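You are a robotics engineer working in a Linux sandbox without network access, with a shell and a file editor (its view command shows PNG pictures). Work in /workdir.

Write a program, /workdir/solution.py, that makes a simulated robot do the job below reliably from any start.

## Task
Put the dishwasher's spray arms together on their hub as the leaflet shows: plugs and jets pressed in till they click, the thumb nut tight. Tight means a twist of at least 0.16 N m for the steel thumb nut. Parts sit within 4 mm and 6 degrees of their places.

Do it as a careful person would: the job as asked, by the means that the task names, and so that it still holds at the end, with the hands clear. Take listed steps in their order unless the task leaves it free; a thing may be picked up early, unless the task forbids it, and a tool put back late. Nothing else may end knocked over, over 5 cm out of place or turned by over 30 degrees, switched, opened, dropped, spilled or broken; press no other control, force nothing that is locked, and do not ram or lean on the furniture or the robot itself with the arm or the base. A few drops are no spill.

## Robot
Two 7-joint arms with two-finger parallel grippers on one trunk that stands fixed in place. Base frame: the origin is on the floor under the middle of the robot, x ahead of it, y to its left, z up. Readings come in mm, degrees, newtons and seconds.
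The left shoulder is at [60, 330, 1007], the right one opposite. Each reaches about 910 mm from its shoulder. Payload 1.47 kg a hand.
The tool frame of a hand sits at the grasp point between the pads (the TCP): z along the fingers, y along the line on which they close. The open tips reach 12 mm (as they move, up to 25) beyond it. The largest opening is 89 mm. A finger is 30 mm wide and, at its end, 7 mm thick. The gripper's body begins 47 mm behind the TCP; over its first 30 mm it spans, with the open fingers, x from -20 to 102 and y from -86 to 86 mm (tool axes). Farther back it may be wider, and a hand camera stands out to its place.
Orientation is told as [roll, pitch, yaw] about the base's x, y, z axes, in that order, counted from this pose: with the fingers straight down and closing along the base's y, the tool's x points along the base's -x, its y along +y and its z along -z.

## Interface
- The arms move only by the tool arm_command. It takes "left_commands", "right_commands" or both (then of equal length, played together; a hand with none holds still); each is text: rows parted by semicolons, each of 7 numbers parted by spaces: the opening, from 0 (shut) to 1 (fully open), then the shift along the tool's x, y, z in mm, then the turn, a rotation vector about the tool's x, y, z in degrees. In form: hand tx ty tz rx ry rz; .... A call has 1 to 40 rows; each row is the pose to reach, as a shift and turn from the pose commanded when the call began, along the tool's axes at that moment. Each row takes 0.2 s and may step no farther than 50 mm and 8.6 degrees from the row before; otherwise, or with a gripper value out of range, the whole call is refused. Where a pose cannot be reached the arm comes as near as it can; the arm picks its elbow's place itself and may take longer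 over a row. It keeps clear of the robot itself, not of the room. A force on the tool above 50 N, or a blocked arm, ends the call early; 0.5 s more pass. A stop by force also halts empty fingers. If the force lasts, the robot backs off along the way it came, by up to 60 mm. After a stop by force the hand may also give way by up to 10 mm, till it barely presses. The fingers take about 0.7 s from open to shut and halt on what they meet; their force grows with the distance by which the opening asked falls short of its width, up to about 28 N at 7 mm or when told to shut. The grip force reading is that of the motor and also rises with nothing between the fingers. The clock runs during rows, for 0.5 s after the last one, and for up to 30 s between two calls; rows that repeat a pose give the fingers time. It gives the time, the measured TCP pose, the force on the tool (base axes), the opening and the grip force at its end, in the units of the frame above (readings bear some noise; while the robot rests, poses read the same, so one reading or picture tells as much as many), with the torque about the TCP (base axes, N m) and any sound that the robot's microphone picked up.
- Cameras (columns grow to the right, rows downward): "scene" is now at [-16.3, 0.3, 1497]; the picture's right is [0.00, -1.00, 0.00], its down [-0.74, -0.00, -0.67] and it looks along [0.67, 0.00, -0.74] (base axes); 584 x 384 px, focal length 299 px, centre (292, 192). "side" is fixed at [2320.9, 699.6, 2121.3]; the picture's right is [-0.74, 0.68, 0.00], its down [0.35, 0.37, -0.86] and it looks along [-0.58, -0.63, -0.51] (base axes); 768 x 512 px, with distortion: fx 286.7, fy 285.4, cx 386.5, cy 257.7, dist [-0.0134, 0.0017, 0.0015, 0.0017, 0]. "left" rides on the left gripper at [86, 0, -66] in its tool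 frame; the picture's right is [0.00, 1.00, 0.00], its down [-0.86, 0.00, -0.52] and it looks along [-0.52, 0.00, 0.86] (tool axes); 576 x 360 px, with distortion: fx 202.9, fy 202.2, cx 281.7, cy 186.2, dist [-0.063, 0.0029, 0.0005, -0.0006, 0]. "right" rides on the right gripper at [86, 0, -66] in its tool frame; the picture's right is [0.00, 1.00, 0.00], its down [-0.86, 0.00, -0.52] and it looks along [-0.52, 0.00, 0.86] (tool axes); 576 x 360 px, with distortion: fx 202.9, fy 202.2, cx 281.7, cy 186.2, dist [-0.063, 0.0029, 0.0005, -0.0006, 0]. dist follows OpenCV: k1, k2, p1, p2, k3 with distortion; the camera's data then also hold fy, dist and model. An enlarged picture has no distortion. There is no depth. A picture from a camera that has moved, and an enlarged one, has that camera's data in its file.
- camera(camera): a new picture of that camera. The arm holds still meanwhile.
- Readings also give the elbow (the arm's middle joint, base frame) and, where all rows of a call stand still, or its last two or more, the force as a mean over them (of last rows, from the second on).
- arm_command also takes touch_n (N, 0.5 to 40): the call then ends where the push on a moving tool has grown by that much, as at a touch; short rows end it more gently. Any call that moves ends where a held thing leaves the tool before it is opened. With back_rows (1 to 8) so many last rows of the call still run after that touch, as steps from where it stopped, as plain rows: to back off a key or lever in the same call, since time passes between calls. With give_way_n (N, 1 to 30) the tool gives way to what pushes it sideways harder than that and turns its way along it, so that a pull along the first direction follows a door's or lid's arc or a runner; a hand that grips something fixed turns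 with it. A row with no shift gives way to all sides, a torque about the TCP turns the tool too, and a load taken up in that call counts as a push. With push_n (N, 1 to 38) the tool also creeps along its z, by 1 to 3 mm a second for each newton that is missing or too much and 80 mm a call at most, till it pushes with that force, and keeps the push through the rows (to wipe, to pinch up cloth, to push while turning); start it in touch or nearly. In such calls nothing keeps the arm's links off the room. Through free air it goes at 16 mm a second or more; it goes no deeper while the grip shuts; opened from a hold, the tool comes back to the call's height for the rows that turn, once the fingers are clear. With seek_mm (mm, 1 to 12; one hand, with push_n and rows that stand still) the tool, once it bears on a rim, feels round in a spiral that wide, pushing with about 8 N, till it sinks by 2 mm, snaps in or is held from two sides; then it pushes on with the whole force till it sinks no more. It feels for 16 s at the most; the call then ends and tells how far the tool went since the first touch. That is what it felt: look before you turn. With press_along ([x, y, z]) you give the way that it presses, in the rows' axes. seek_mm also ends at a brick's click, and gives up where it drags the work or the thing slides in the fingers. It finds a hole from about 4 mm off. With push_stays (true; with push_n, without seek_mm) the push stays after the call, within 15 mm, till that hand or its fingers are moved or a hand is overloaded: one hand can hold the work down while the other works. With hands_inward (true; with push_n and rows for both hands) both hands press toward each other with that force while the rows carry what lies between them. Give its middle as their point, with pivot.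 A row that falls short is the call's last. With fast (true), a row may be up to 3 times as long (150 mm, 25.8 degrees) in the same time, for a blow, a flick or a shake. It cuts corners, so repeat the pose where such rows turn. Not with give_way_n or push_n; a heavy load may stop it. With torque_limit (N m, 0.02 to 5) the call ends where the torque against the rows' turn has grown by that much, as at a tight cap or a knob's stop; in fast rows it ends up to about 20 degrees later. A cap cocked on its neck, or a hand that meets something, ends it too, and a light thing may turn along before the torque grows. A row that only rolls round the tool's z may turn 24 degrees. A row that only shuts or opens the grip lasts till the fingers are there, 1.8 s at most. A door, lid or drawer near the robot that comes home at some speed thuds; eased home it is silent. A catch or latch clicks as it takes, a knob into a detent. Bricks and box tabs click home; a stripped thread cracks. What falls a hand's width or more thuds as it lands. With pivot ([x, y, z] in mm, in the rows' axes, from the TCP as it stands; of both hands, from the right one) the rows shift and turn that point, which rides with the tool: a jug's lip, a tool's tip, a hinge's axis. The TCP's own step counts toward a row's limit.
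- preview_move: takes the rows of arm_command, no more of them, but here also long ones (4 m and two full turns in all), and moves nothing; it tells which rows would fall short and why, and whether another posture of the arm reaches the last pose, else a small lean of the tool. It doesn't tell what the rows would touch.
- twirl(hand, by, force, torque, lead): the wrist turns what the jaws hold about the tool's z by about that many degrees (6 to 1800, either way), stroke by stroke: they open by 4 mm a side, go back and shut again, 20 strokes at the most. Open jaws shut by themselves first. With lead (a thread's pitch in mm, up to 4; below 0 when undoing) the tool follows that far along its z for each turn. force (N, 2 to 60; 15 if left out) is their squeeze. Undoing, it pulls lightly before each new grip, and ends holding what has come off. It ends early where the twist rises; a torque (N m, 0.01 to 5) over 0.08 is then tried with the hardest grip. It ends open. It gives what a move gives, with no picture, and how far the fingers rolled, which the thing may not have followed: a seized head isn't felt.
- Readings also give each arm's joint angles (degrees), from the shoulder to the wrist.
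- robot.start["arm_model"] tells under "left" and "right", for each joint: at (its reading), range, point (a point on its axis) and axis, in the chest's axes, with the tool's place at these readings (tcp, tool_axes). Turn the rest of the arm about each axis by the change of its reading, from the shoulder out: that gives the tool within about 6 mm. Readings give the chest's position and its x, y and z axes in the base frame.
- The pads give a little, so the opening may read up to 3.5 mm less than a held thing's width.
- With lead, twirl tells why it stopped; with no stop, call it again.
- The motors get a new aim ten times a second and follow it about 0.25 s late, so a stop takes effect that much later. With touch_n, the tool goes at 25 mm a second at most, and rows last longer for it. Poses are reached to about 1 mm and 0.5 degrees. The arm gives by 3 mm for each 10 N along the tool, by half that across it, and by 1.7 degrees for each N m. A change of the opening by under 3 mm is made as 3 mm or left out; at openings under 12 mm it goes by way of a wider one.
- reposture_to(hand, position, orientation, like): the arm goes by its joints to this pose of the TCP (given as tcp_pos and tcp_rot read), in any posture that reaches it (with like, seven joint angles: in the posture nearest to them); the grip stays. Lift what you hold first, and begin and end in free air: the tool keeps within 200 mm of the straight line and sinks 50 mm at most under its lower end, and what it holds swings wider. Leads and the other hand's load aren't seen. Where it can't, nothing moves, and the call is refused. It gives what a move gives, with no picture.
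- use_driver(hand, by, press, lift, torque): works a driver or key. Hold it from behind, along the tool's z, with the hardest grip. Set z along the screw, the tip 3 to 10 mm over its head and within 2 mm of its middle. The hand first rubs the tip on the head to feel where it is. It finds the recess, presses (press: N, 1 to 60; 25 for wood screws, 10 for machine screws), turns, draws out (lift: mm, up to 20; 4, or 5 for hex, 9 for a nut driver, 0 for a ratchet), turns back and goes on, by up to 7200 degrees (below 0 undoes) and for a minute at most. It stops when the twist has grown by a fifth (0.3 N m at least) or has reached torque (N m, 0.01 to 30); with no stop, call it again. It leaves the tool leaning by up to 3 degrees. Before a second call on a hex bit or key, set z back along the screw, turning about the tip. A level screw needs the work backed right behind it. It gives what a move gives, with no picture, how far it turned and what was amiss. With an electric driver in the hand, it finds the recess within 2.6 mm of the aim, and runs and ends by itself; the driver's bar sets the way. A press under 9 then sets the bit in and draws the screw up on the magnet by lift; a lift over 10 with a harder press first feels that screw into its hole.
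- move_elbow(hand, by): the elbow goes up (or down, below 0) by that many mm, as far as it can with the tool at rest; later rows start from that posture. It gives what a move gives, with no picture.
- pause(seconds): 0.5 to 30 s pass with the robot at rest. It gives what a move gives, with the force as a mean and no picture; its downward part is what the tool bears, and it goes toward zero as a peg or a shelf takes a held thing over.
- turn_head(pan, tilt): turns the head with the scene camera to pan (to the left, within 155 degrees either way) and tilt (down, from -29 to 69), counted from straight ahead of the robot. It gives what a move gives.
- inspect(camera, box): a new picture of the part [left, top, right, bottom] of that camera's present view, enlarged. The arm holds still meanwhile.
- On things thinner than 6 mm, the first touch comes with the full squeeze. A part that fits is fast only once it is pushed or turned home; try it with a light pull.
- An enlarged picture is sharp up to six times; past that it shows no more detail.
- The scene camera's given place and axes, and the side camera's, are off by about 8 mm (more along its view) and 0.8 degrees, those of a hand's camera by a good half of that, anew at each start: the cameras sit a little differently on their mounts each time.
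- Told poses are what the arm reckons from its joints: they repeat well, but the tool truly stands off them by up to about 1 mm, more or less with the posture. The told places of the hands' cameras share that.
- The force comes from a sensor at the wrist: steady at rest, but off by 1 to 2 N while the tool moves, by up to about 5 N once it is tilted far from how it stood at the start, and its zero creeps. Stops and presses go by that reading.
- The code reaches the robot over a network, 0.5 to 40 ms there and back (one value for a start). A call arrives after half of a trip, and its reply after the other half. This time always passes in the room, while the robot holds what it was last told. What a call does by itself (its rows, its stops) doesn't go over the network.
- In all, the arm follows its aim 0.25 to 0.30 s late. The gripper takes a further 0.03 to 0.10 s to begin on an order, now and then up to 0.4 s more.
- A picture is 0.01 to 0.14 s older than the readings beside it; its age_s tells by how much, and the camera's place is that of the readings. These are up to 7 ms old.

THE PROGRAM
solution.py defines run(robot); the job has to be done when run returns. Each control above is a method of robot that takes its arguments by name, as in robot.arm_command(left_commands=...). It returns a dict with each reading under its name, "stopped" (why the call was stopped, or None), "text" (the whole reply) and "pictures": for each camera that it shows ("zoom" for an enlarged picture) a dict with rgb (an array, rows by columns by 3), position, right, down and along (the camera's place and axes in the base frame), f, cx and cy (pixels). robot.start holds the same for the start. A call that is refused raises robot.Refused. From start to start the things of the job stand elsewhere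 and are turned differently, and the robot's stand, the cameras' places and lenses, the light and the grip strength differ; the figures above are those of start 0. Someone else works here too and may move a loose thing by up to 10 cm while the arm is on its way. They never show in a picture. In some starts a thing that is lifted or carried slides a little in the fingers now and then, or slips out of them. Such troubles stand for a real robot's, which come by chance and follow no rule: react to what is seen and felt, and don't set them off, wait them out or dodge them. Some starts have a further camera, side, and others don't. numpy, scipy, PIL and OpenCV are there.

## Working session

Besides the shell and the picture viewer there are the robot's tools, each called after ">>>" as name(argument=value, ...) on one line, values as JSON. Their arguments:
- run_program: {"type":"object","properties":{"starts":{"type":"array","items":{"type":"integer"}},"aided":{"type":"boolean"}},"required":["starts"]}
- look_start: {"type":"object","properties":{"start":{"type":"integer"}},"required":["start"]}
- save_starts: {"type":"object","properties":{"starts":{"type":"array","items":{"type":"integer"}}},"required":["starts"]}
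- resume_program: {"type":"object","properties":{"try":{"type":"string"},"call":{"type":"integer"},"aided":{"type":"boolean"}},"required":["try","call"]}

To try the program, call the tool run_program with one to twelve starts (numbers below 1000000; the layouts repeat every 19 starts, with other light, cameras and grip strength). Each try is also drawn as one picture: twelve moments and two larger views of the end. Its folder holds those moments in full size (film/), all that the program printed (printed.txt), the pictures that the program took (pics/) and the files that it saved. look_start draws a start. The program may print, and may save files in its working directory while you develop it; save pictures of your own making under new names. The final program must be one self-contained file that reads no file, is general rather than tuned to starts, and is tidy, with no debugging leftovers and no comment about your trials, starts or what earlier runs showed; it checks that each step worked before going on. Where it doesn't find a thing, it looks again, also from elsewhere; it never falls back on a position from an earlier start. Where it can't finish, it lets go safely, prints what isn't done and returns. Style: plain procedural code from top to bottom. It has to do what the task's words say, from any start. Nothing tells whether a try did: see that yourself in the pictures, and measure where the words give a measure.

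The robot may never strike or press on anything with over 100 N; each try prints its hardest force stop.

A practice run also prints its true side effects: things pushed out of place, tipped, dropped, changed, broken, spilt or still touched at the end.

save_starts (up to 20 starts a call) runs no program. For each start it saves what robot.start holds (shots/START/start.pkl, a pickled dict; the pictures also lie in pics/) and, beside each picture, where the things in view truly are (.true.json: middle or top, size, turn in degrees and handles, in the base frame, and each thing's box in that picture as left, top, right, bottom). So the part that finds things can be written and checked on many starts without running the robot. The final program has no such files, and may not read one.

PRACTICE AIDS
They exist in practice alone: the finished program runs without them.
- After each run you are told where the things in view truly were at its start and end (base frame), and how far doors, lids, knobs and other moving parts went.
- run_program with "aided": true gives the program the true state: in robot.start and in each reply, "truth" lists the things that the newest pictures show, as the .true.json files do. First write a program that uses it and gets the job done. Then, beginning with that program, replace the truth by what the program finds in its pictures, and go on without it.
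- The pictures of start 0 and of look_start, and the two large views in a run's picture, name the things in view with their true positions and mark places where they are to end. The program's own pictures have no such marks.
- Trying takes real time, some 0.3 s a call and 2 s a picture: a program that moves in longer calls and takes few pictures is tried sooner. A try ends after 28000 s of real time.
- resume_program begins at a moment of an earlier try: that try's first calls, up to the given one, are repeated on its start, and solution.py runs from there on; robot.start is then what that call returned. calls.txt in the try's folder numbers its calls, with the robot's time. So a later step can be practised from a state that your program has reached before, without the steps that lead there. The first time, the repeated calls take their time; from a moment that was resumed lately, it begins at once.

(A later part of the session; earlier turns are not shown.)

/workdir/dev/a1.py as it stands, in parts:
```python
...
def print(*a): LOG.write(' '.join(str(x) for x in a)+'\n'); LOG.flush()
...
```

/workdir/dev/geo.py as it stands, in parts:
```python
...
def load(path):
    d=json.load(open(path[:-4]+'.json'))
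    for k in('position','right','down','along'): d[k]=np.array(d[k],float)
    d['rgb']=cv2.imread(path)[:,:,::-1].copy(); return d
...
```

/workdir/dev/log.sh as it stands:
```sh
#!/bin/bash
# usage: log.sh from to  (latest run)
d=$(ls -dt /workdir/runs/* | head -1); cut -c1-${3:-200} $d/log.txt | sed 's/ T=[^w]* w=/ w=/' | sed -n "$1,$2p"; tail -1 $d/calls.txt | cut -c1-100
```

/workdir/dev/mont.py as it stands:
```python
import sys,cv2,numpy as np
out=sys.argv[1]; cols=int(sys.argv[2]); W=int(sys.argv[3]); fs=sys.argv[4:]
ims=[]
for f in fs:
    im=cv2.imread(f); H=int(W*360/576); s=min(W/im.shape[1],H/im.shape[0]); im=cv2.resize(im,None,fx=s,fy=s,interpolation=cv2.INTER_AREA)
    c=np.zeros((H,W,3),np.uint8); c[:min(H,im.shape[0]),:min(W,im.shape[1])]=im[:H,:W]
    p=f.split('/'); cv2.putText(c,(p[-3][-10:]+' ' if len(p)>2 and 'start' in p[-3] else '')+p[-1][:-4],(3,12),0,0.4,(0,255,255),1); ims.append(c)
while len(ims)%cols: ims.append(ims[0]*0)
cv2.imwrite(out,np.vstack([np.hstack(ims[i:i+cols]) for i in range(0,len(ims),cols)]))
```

```bash
cd /workdir; d=$(ls -dt runs/* | head -1); grep -E '^  >|!!|slack|Trace|Error|heard|reach' $d/log.txt | cut -c1-170 | sed 's/ T=[^w]* w=/ w=/' | grep -v -E ' cal | pre[0-9]* | hub | ring| near | grip |done|tube end|socket' | tail -90; tail -1 $d/calls.txt | cut -c1-100
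```

```text
slack 16.850181138983658
  > 115 lift thick thick wash arm [594. 142. 903.] -91.0 0 tool [-13.8   1.   22.1]
slack 20.074264045682526
  > 123 over thick thick wash arm [790. 113. 895.] -59.0 0 tool [-14.5   1.1  22.2]
  > 126 down thick thick wash arm [790. 113. 807.] -59.0 0 tool [-14.1   1.2  22.2]
  > 143 lift plug end plug [ 609. -273.  891.] -173.0 90 tool [13.9  0.2 14.2]
slack -5.977528367335481
t=140.1 r p=900.3 -130.9 896.3 r=41.6 0 -61.2 F=-0.2 -0.7 -0.5 w=32.8 j=6 77 23 25 -10 40 -110 right hand out of reach, approached as far as the arm can
t=141.0 r p=901.7 -130.5 878.2 r=41.9 -0.1 -60.7 F=0 -0.3 -0.1 w=32.8 j=6 79 22 24 -8 38 -112 right hand out of reach, approached as far as the arm can: row
t=142.0 r p=901.2 -127.1 862.9 r=42 -0.1 -60.7 F=-0.2 -0.3 0.1 w=32.8 j=7 81 22 24 -8 37 -112 right hand out of reach, approached as far as the arm can:
t=142.8 r p=900.5 -123.5 854.7 r=42.2 -0.2 -60.7 F=-0.3 -0.5 0.3 w=32.8 j=7 82 22 23 -7 36 -112 right hand out of reach, approached as far as the arm can: r
t=143.7 r p=899.8 -116.9 841.1 r=42.8 0 -60.2 F=-0.1 -0.3 0.1 w=32.8 j=8 83 22 23 -7 34 -113 right hand out of reach, approached as far as the arm can: row 
t=144.4 r p=898.4 -113 835.2 r=42.8 0 -60.3 F=-0.2 -0.3 0.4 w=32.8 j=8 84 22 24 -7 33 -113 right hand out of reach, approached as far as the arm can: row 1 
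  > 156 over plug end plug [900. -96. 825.] 29.0 90 tool [14.   0.3 14.2]
  > 158 in plug end plug [892. -82. 824.] 29.0 90 tool [14.4 -0.  14.7]
  > 160 in plug end plug [890. -82. 825.] 28.0 89 tool [14.6 -0.2 14.1]
  > 184 lift plug end plug [ 603. -206.  891.] 6.0 90 tool [-14.4   0.2  13.5]
slack -18.186551886459824
t=171.1 r p=642.6 300.8 897.7 r=40.9 0.5 -61.8 F=-0.7 -0.7 -0.1 w=32.8 j=46 78 22 22 -45 46 -53 right hand out of reach, approached as far as the arm ca
t=172.1 r p=642.1 303.1 886.4 r=41.1 0.4 -61.5 F=0.3 -0.6 -0.2 w=32.8 j=48 77 7 25 -29 42 -55 right hand out of reach, approached as far as the arm can: 
t=173.3 r p=642 305.3 877.8 r=41.3 0.6 -61 F=-0.3 -0.6 0.2 w=32.8 j=49 79 6 22 -28 42 -56 right hand out of reach, approached as far as the arm can: row
t=174.6 r p=642 305.8 870.2 r=41.3 0.6 -61 F=-0.4 -0.2 -0.3 w=32.8 j=52 78 -11 26 -8 38 -60 right hand out of reach, approached as far as the arm can: 
t=175.3 r p=642.9 305.6 867.3 r=41.5 0.6 -61 F=-0.2 -0.4 0.2 w=32.8 j=52 79 -11 24 -8 38 -60 right hand out of reach, approached as far as the arm can: 
t=176.0 r p=643.6 305.1 863 r=41.6 0.6 -61 F=0 -0.3 0.3 w=32.8 j=52 81 -11 22 -7 39 -60 right hand out of reach, approached as far as the arm can: row 1 
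  > 197 over plug end plug [659. 297. 852.] -150.0 89 tool [-14.7  -0.1  14.4]
  > 199 in plug end plug [666. 284. 851.] -150.0 89 tool [-14.2  -0.4  14.1]
  > 201 in plug end plug [675. 269. 852.] -150.0 89 tool [-14.   -0.   14.1]
  > 216 press plug end plug [889. 127. 756.] -75.0 63 tool [215.4 -89.7 261.6]
  > 223 press plug end plug [889. 127. 756.] -75.0 63 tool [265.3  -6.  104.1]
  > 244 pressed plug end plug [ 638. -341.  756.] -57.0 90 tool [482.1 376.8 380.2]
  > 248 pressed plug end plug [ 638. -341.  756.] -57.0 90 tool [ -77.7 -358.   -43.6]
  > 265 lift thin thin rinse arm [524. 144. 902.] -91.0 0 tool [-14.    0.9  21.9]
slack 18.189917785405214
  > 273 over thin thin rinse arm [790. 113. 895.] -61.0 0 tool [-13.7   1.1  22.6]
  > 276 down thin thin rinse arm [790. 113. 843.] -62.0 0 tool [-14.    1.   22.6]
  > 294 lift blue blue rinse jet [ 665. -199.  898.] 6.0 0 tool [-13.7   0.   24.7]
slack 9.264858116102118
  > 304 over blue blue rinse jet [869. -37. 870.] 13.0 0 tool [-13.3  -0.6  24.5]
  > 306 in blue blue rinse jet [869. -38. 854.] 13.0 0 tool [-13.6  -0.1  24. ]
t=277.0 r p=867 -38.9 877.3 r=0.1 41.3 -159.8 F=0.6 -1.8 16.5 w=16.1 j=26 69 -15 43 21 28 -9 heard: snap
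!! JET ['heard: snap'] [0.6, -1.8, 16.5]
  > 324 arm thin rinse arm [789. 113. 843.] -62.0 0 tool [ -69.2 -170.4   55.4]
  > 338 lift blue blue rinse jet [ 726. -262.  898.] 6.0 0 tool [-13.7  -0.9  24. ]
slack -9.301284346604916
t=300.8 r p=698.4 251.6 913.9 r=0 40.1 -137.6 F=0.5 0.3 -0.3 w=16.1 j=44 78 -9 18 11 44 -2 right hand out of reach, approached as far as the arm can: ro
t=301.5 r p=698.8 251.5 912.1 r=0 40.1 -137.6 F=0.2 -0.2 0.2 w=16.1 j=44 79 -9 18 11 44 -2 right hand out of reach, approached as far as the arm can: row 1 
t=302.3 r p=699 252.7 909 r=0 40.2 -137.6 F=-0.2 -0.5 0.7 w=16.1 j=44 76 -8 24 10 41 -2 right hand out of reach, approached as far as the arm can: row 1 (r
  > 348 over blue blue rinse jet [703. 256. 883.] 42.0 1 tool [-12.8   0.3  23.2]
  > 350 in blue blue rinse jet [703. 256. 863.] 42.0 0 tool [-13.2   0.3  23.7]
!! JET [] [0.0, -0.5, 0.4]
  > 372 arm thin rinse arm [789. 113. 843.] -76.0 0 tool [-54.8 163.3  23.9]
  > 386 lift yellow yellow rinse jet [ 671. -269.  899.] 6.0 0 tool [-12.9   0.3  23.1]
slack 37.31380661177809
  > 396 over yellow yellow rinse jet [809.  34. 869.] 26.0 0 tool [-13.1  -0.3  23.8]
  > 398 in yellow yellow rinse jet [809.  34. 857.] 26.0 0 tool [-13.5  -0.2  23.7]
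t=354.7 r p=808.1 32.4 881 r=-0.3 42.4 -154.1 F=-0.5 -0.9 22.2 w=16.1 j=34 58 -12 62 22 18 -14 heard: snap
!! JET ['heard: snap'] [-0.5, -0.9, 22.2]
  > 418 arm thin rinse arm [789. 113. 843.] -75.0 0 tool [-40.2 -80.1  80.7]
  > 432 lift yellow yellow rinse jet [ 719. -193.  899.] 6.0 0 tool [-13.3  -0.   22.5]
slack -9.33943799302233
t=377.0 r p=757 180 912.1 r=0.3 39.9 -143.6 F=0 -0.3 -0.2 w=16.1 j=39 77 -17 21 19 43 -4 right hand out of reach, approached as far as the arm can: row 2 (
t=377.8 r p=756.9 180.3 912.6 r=0.3 40 -143.6 F=0 -0.1 0.2 w=16.1 j=40 76 -17 22 20 42 -4 right hand out of reach, approached as far as the arm can: row 1
t=378.5 r p=757.2 180.6 909.6 r=0.3 40.1 -143.6 F=-0.3 -0.4 0.1 w=16.1 j=39 74 -10 26 11 40 -3 right hand out of reach, approached as far as the arm ca
  > 442 over yellow yellow rinse jet [761. 184. 883.] 30.0 0 tool [-13.3  -0.6  23.6]
  > 444 in yellow yellow rinse jet [760. 184. 865.] 30.0 0 tool [-13.6  -0.6  22.9]
!! JET [] [0.5, -1.0, 4.7]
  > 468 arm thin rinse arm [790. 113. 843.] -104.0 0 tool [-49.2  73.1  38.7]
  > 482 lift nut steel thumb nut [ 548. -283.  890.] 6.0 0 tool [-10.   -0.6  21.1]
t=418.9 r p=772.1 54.7 928.5 r=0 39.7 -103.6 F=-0.1 0.1 -1.1 w=34.1 j=18 71 12 25 24 63 -64 right hand out of reach, approached as far as the arm can: 
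slack -29.51630753398888
t=419.8 r p=773.7 54.3 930.1 r=0.1 39.7 -104.1 F=0 -0.6 -0.9 w=34.1 j=18 72 12 24 24 63 -63 right hand out of reach, approached as far as the arm can: row 
t=420.5 r p=773.6 55.2 929.7 r=0.1 39.7 -104.1 F=0.2 -0.5 -0.8 w=34.1 j=18 72 12 24 24 63 -63 right hand out of reach, approached as far as the arm can: 
t=421.2 r p=773.2 57.2 928.8 r=0.2 39.8 -104.1 F=0.1 -0.6 -0.8 w=34.1 j=18 73 12 22 23 64 -62 right hand out of reach, approached as far as the arm can: row 1 
  > 490 over nut steel thumb nut [775.  63. 906.] 76.0 1 tool [-9.9  0.3 21.4]
t=422.1 r p=773 58.1 927.4 r=0.2 39.8 -104.1 F=0.1 -0.4 -0.9 w=34.1 j=19 75 13 18 22 65 -62 right hand out of reach, approached as far as the arm can: row 1
  > 493 down nut steel thumb nut [774.  64. 894.] 76.0 0 tool [-9.6 -0.6 21.3]
  > 495 turn nut steel thumb nut [739. 127. 894.] -12.0 0 tool [-10.2  -0.3  20.7]
t=426.9 r p=734.1 128 917.1 r=-0.4 39.8 167.2 F=-0.4 -0.1 0.1 w=44.4 j=50 77 -48 22 14 62 55 heard: thud
  > 518 turn nut steel thumb nut [740. 126. 761.] -12.0 0 tool [-94.1   0.4 123.3]
!! LOST nut
521 469.7 s camera
```

```bash
cd /workdir; d=$(ls -dt runs/* | head -1); n=$(grep -n 'MOVED spray arm hub' $d/log.txt | head -1 | cut -d: -f1); grep -n 'MOVED' $d/log.txt | head -5; dev/log.sh $((n-22)) $((n+14)) 150
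```

```text
85:!! MOVED bearing ring [790.0, 113.0, 795.0] [790.0, 113.0, 781.0] 21.0 0
521 469.7 s camerased: invalid option -- '2'
Usage: sed [OPTION]... {script-only-if-no-other-script} [input-file]...

  -n, --quiet, --silent
                 suppress automatic printing of pattern space
      --debug
                 annotate program execution
  -e script, --expression=script
                 add the script to the commands to be executed
  -f script-file, --file=script-file
                 add the contents of script-file to the commands to be executed
  --follow-symlinks
                 follow symlinks when processing in place
  -i[SUFFIX], --in-place[=SUFFIX]
                 edit files in place (makes backup if SUFFIX supplied)
  -l N, --line-length=N
                 specify the desired line-wrap length for the 'l' command
  --posix
                 disable all GNU extensions.
  -E, -r, --regexp-extended
                 use extended regular expressions in the script
                 (for portability use POSIX -E).
  -s, --separate
                 consider files as separate rather than as a single,
                 continuous long stream.
      --sandbox
                 operate in sandbox mode (disable e/r/w commands).
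  -u, --unbuffered
                 load minimal amounts of data from the input files and flush
                 the output buffers more often
  -z, --null-data
                 separate lines by NUL characters
      --help     display this help and exit
      --version  output version information and exit

If no -e, --expression, -f, or --file option is given, then the first
non-option argument is taken as the sed script to interpret.  All
remaining arguments are names of input files; if no input files are
specified, then the standard input is read.

GNU sed home page: <https://www.gnu.org/software/sed/>.
General help using GNU software: <https://www.gnu.org/gethelp/>.
```

View /workdir/runs/020_start14/film.png

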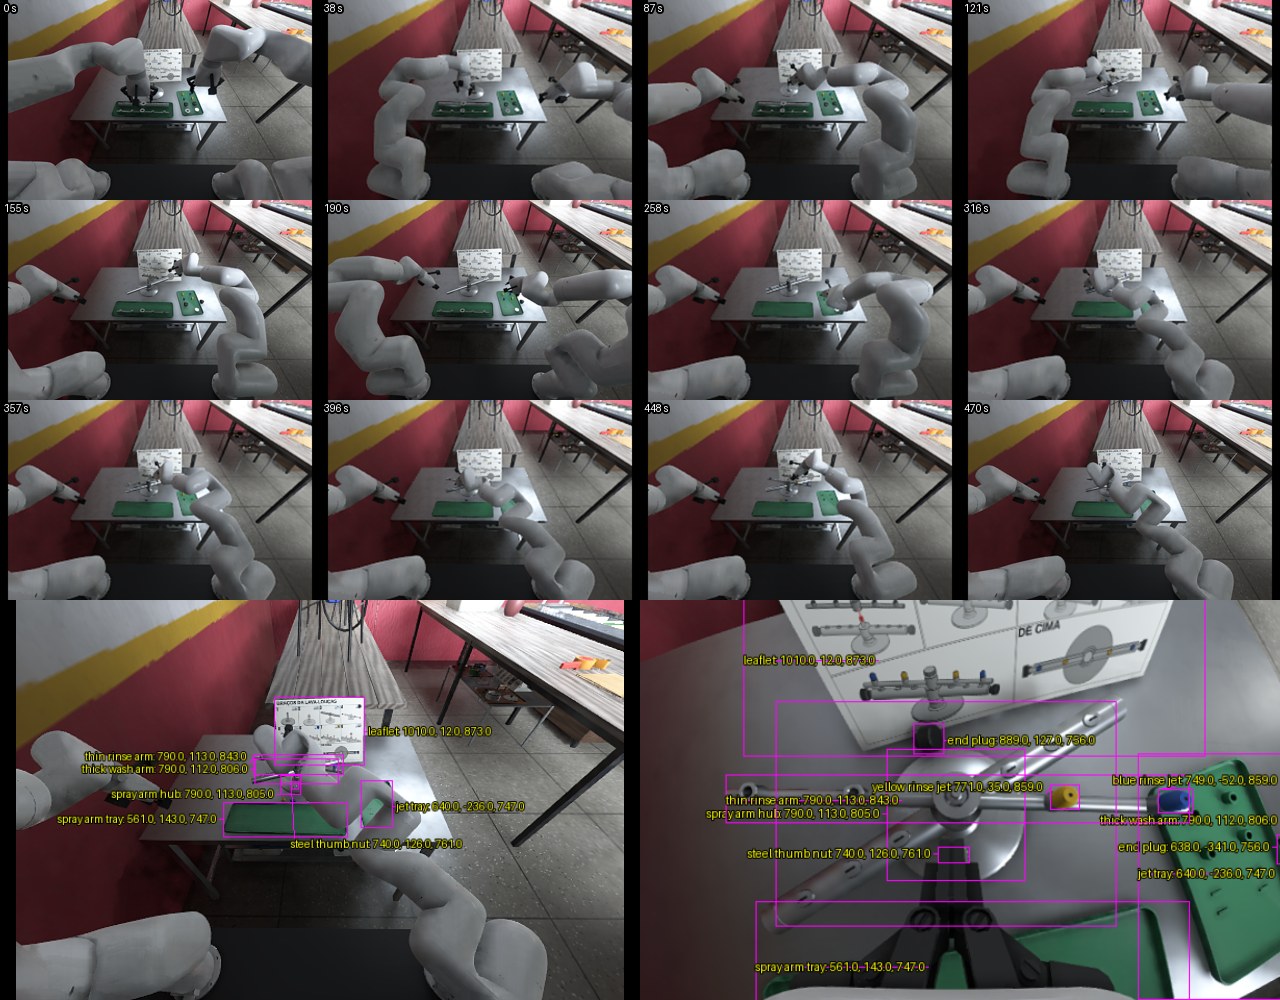

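```bash
cd /workdir; dev/log.sh 39 66 150;  python3 - <<'E'
import pickle,numpy as np
R=pickle.load(open('/workdir/runs/020_start14/rec.pkl','rb'))
print([(r['n'],t['centre'][:2]) for r in R[:45] for t in r['truth'] if 'hub' in t['name']])
E
```

```text
  > 50 hub spray arm hub [755.  61. 805.] -92.0 0 tool [-15.6  -0.3 151.5]
t=52.8 l p=675.5 91.8 931.6 r=0.1 39.9 158.9 F=-0.1 -0.4 -0.3 w=52.8 j=13 20 7 116 -12 4 9 
  > 53 hub spray arm hub [755.  61. 805.] -92.0 0 tool [-15.8  -0.1 151.8]
t=54.1 l p=725.5 72.3 841.2 r=-0.1 40.3 158.7 F=-0.1 -0.4 -0.2 w=52.8 j=18 39 1 103 -13 -2 11 
t=55.3 l p=747 64.9 808 r=-0.1 40 158.7 F=-0.6 -0.7 -0.2 w=52.8 j=19 46 1 96 -13 -2 11 
t=56.4 l p=746.6 64.6 807.5 r=-0.1 40 158.8 F=-0.4 -0.5 -0.2 w=16.1 j=19 46 1 96 -13 -2 11 
t=58.0 l p=731.6 75.8 807 r=0.5 40.5 158.5 F=7.6 -9.9 -0.3 w=16.1 j=17 44 2 101 -14 -6 10 
t=59.1 l p=727.9 81.7 807.1 r=0.4 40.2 158.2 F=3.7 -12.2 -0.1 w=16.1 j=16 43 3 102 -14 -6 10 
t=60.0 l p=728 82.6 807.1 r=0.4 40.1 158 F=0.3 -13.2 -0.3 w=16.1 j=15 43 4 102 -14 -6 9 
t=61.0 l p=728.1 82.7 807.2 r=0.5 39.9 157.9 F=-6 -13.6 -0.2 w=16.1 j=15 43 4 102 -14 -5 9 
t=61.9 l p=730 86.9 807.1 r=0.5 39.6 158.2 F=-7.9 -11.1 0.3 w=16.1 j=14 43 4 102 -14 -4 9 
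t=63.0 l p=729.9 86.7 807.1 r=0.3 39.8 158.5 F=-2 -5.9 -0.9 w=16.1 j=15 43 3 102 -14 -5 9 
t=64.0 l p=729.8 86.6 807.1 r=0.2 39.8 158.8 F=-2.7 -2.5 0.3 w=16.1 j=16 43 2 102 -14 -5 10 
t=64.9 l p=729.8 86.5 807.1 r=0.1 39.9 159 F=2.3 -2.4 -0.7 w=16.1 j=16 43 2 102 -13 -5 10 
t=65.8 l p=729.8 86.5 807.1 r=0.1 39.7 159 F=-4.1 -0.3 0.6 w=16.1 j=17 43 2 102 -13 -5 10 
t=66.8 l p=729.8 86.5 807.1 r=0 39.8 159.2 F=0.8 -2.6 -0.7 w=16.1 j=17 43 1 102 -13 -5 10 
t=67.7 l p=729.6 87.3 808.2 r=0 39.8 159.2 F=-0.2 -0.4 -0.2 w=44.9 j=17 43 2 102 -13 -5 10 
t=69.4 l p=656.8 115.4 929.7 r=0 40.1 158.6 F=-0.3 -0.4 -0.2 w=44.9 j=8 16 11 122 -12 2 7 
  > 69 hub spray arm hub [742.  81. 805.] -93.0 0 tool [-10.    0.9 154.6]
t=72.4 l p=479.6 399.5 950 r=0.2 20.1 165 F=-0.3 -0.1 -0.5 w=44.9 j=-28 -19 15 144 23 38 -44 
t=74.7 r p=536 -211.2 854.2 r=0.2 40.1 -165.8 F=0.6 0 0.8 w=54.8 j=42 8 -32 153 -15 -21 14 
  > 72 pre80 ring bearing ring [ 541. -209.  750.] 6.0 0 tool [-63.   -1.2  83.2]
t=75.5 r p=534.6 -209.8 853.1 r=0.2 40.1 -165.7 F=0 -0.2 0.6 w=54.8 j=42 8 -32 154 -15 -21 14 
  > 74 pre80 ring bearing ring [ 541. -209.  750.] 6.0 0 tool [-61.5   0.5  83. ]
t=76.4 r p=535.3 -210.6 799.6 r=0 39.8 -166 F=-0.3 -0.3 0.3 w=54.8 j=37 21 -27 152 -17 -32 19 
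  > 76 pre25 ring bearing ring [ 541. -209.  750.] 6.0 0 tool [-27.2  -0.2  41.9]
t=77.2 r p=535.1 -210.3 783.3 r=0 39.8 -165.9 F=0 -0.4 0.4 w=54.8 j=36 25 -26 151 -17 -35 19 
t=78.3 r p=535.6 -210.5 774.4 r=-0.5 40.3 -166.3 F=-0.2 -0.1 0.5 w=54.8 j=35 28 -26 150 -17 -38 20 
521 469.7 s camera
[(4, [755.0, 61.0]), (5, [755.0, 61.0]), (6, [755.0, 61.0]), (7, [755.0, 61.0]), (8, [755.0, 61.0]), (10, [755.0, 61.0]), (11, [755.0, 61.0]), (12, [755.0, 61.0]), (13, [755.0, 61.0]), (14, [755.0, 61.0]), (17, [755.0, 61.0]), (19, [755.0, 61.0]), (21, [755.0, 61.0]), (23, [755.0, 61.0]), (25, [755.0, 61.0]), (27, [755.0, 61.0]), (29, [755.0, 61.0]), (33, [755.0, 61.0]), (35, [755.0, 61.0]), (37, [755.0, 61.0]), (39, [755.0, 61.0]), (41, [755.0, 61.0]), (43, [755.0, 61.0]), (45, [755.0, 61.0]), (49, [755.0, 61.0]), (50, [755.0, 61.0]), (52, [755.0, 61.0]), (53, [755.0, 61.0]), (69, [742.0, 81.0]), (72, [790.0, 113.0]), (74, [790.0, 113.0]), (76, [790.0, 113.0]), (80, [790.0, 113.0]), (83, [790.0, 113.0]), (85, [790.0, 113.0]), (86, [790.0, 113.0]), (88, [790.0, 113.0]), (89, [790.0, 113.0]), (93, [790.0, 113.0]), (96, [790.0, 113.0]), (99, [790.0, 113.0]), (102, [790.0, 113.0]), (103, [790.0, 113.0]), (105, [790.0, 113.0]), (106, [790.0, 113.0])]
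```

```bash
cd /workdir; cat > dev/recs.py <<'E'
import pickle,glob,numpy as np,cv2,os
def load(run):
    d=glob.glob(f'/workdir/runs/{run}*')[0]; R=pickle.load(open(d+'/rec.pkl','rb'))
    for r in R: r['file']=f"{d}/pics/{r['n']:03d}_{'zoom' if r['zoom'] else r['h']}.png"
    return R
if __name__=='__main__':
    import sys,re
    R=load(sys.argv[1]); seen={}; fs=[]
    for r in R:
        seen[r['tag']]=seen.get(r['tag'],0)+1
        if any(re.fullmatch(p,f"{r['tag']}#{seen[r['tag']]}") for p in sys.argv[4:]): fs.append(r['file'])
    os.system(f"python3 /workdir/dev/mont.py /tmp/a.png {sys.argv[2]} {sys.argv[3]} "+' '.join(fs))
E
python3 dev/recs.py 020 3 500 'survey#[12]' 'hubwide#2' 'hub#2' 'hub for ring#1' 'hubwide for ring#1' 'over ring#1' 'hub for thick#1' 'over thick#1' 'pre90 plug#2' 'pre30 plug#1' 'lift plug#[12]' 'pre25 blue#1' 'lift blue#1' 'socket#1' 'pre25 nut#1' 'lift nut#1'
```

```text
[ WARN:0@0.009] global loadsave.cpp:275 findDecoder imread_('/workdir/runs/020_start14/pics/004_right.png'): can't open/read file: check file path/integrity
Traceback (most recent call last):
  File "/workdir/dev/mont.py", line 5, in <module>
    im=cv2.imread(f); H=int(W*360/576); s=min(W/im.shape[1],H/im.shape[0]); im=cv2.resize(im,None,fx=s,fy=s,interpolation=cv2.INTER_AREA)
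                                                ^^^^^^^^
AttributeError: 'NoneType' object has no attribute 'shape'
```

View /tmp/a.png

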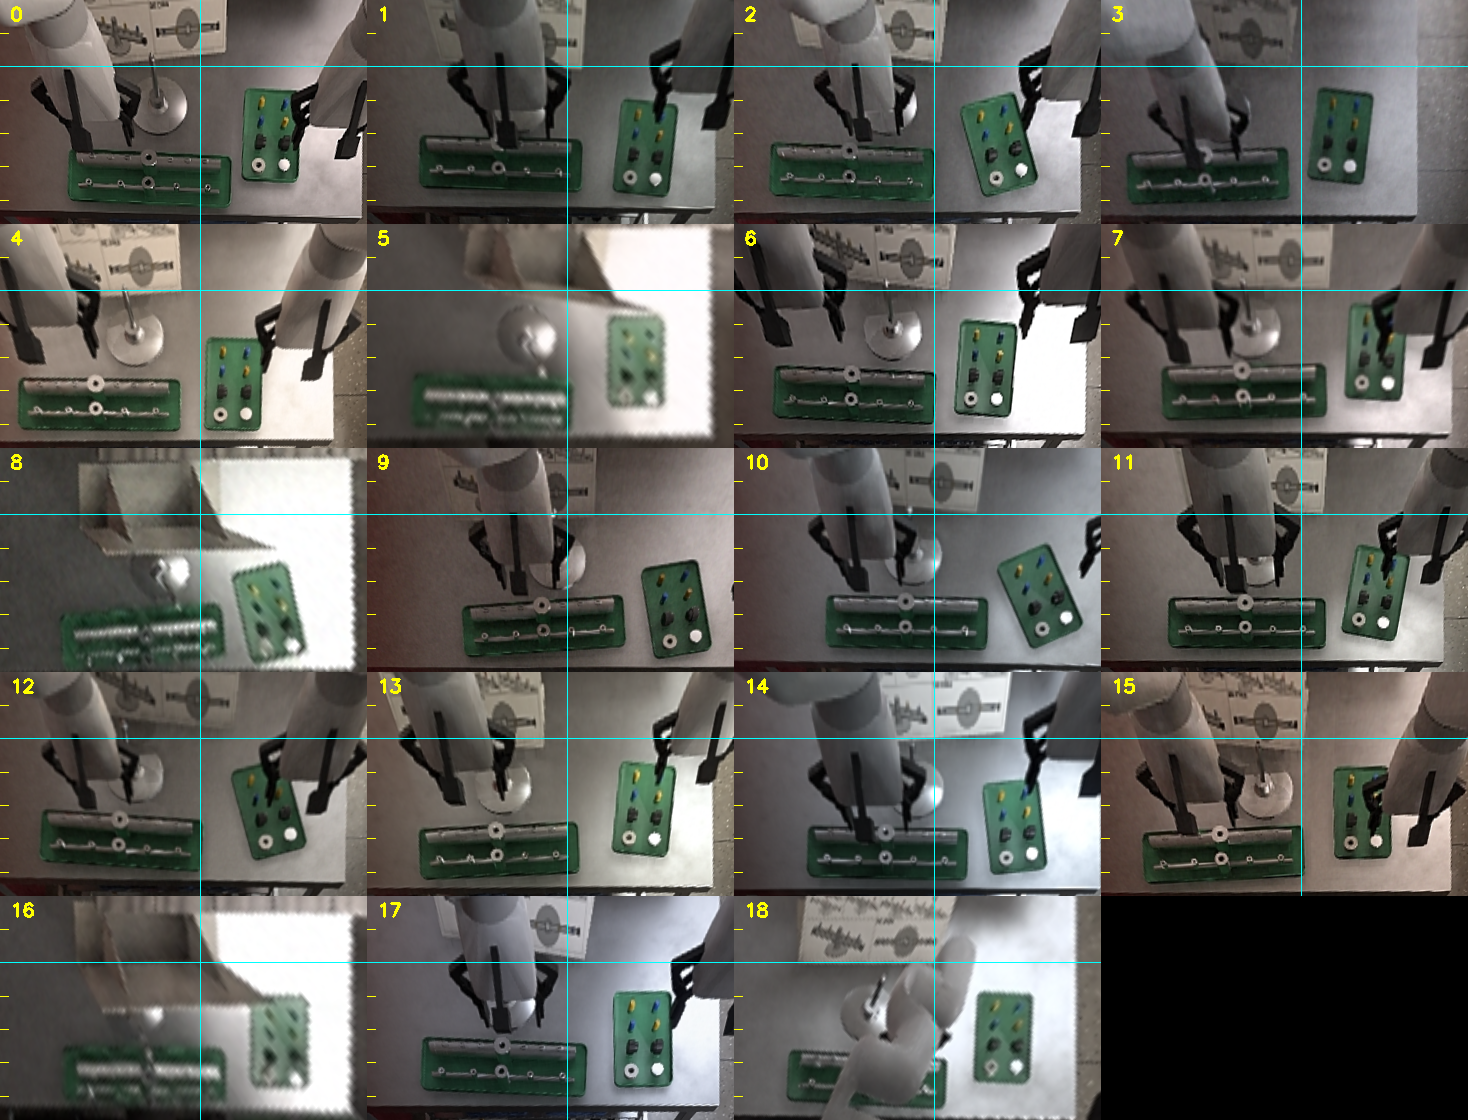

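```bash
cd /workdir; ls runs/020_start14/pics/*.png | wc -l; ls runs/020_start14/pics/*.png | xargs -n1 basename | tr '\n' ' ' | cut -c1-700; ls -la runs/020_start14; df -h /workdir | tail -1
```

```text
213
000_left.png 000_right.png 000_scene.png 000_side.png 005_right.png 006_zoom.png 007_zoom.png 008_zoom.png 009_zoom.png 011_left.png 012_zoom.png 013_zoom.png 014_zoom.png 015_zoom.png 019_zoom.png 021_zoom.png 024_zoom.png 026_zoom.png 028_zoom.png 031_zoom.png 033_zoom.png 038_zoom.png 040_zoom.png 043_zoom.png 045_zoom.png 047_zoom.png 050_zoom.png 052_zoom.png 057_zoom.png 058_zoom.png 060_zoom.png 061_zoom.png 080_zoom.png 084_zoom.png 086_zoom.png 088_zoom.png 093_zoom.png 096_zoom.png 099_zoom.png 100_right.png 101_scene.png 102_zoom.png 103_zoom.png 107_zoom.png 111_zoom.png 114_zoom.png 118_left.png 119_zoom.png 121_left.png 122_zoom.png 124_zoom.png 129_zoom.png 132_zoom.png 135_zo
total 2172
drwxr-xr-x  4 agent agent    4096 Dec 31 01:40 .
drwxr-xr-x 23 agent agent    4096 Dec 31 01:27 ..
-rw-r--r--  1 agent agent   11390 Jan  1  1970 calls.txt
drwxr-xr-x  2 agent agent    4096 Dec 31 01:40 film
-rw-r--r--  1 agent agent 1660417 Jan  1  1970 film.png
-rw-r--r--  1 agent agent   52726 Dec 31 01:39 log.txt
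drwxr-xr-x  2 agent agent   20480 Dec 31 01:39 pics
-rw-r--r--  1 agent agent       0 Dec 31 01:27 printed.txt
-rw-r--r--  1 agent agent  438197 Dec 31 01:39 rec.pkl
-rw-r--r--  1 agent agent   17562 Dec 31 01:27 solution.py
/dev/vda        252G  1.7G   80G   3% /
```

```bash
cd /workdir; python3 - <<'E'
s=open('dev/recs.py').read()
s=s.replace("""    for r in R: r['file']=f"{d}/pics/{r['n']:03d}_{'zoom' if r['zoom'] else r['h']}.png"\n""","""    fs=sorted([f for f in glob.glob(d+'/pics/*.png') if 'scene' not in f and '/000_' not in f],key=lambda f:int(f.split('/')[-1].split('_')[0]))
    for r,f in zip(R,fs): r['file']=f
""")
open('dev/recs.py','w').write(s)
E
python3 dev/recs.py 020 3 500 'survey#[12]' 'hubwide#2' 'hub#2' 'hub for ring#1' 'hubwide for ring#1' 'over ring#1' 'hub for thick#1' 'over thick#1' 'pre90 plug#2' 'pre30 plug#1' 'lift plug#[12]' 'pre25 blue#1' 'lift blue#1' 'socket#1' 'pre25 nut#1' 'lift nut#1'
```

```text
(no output)
```

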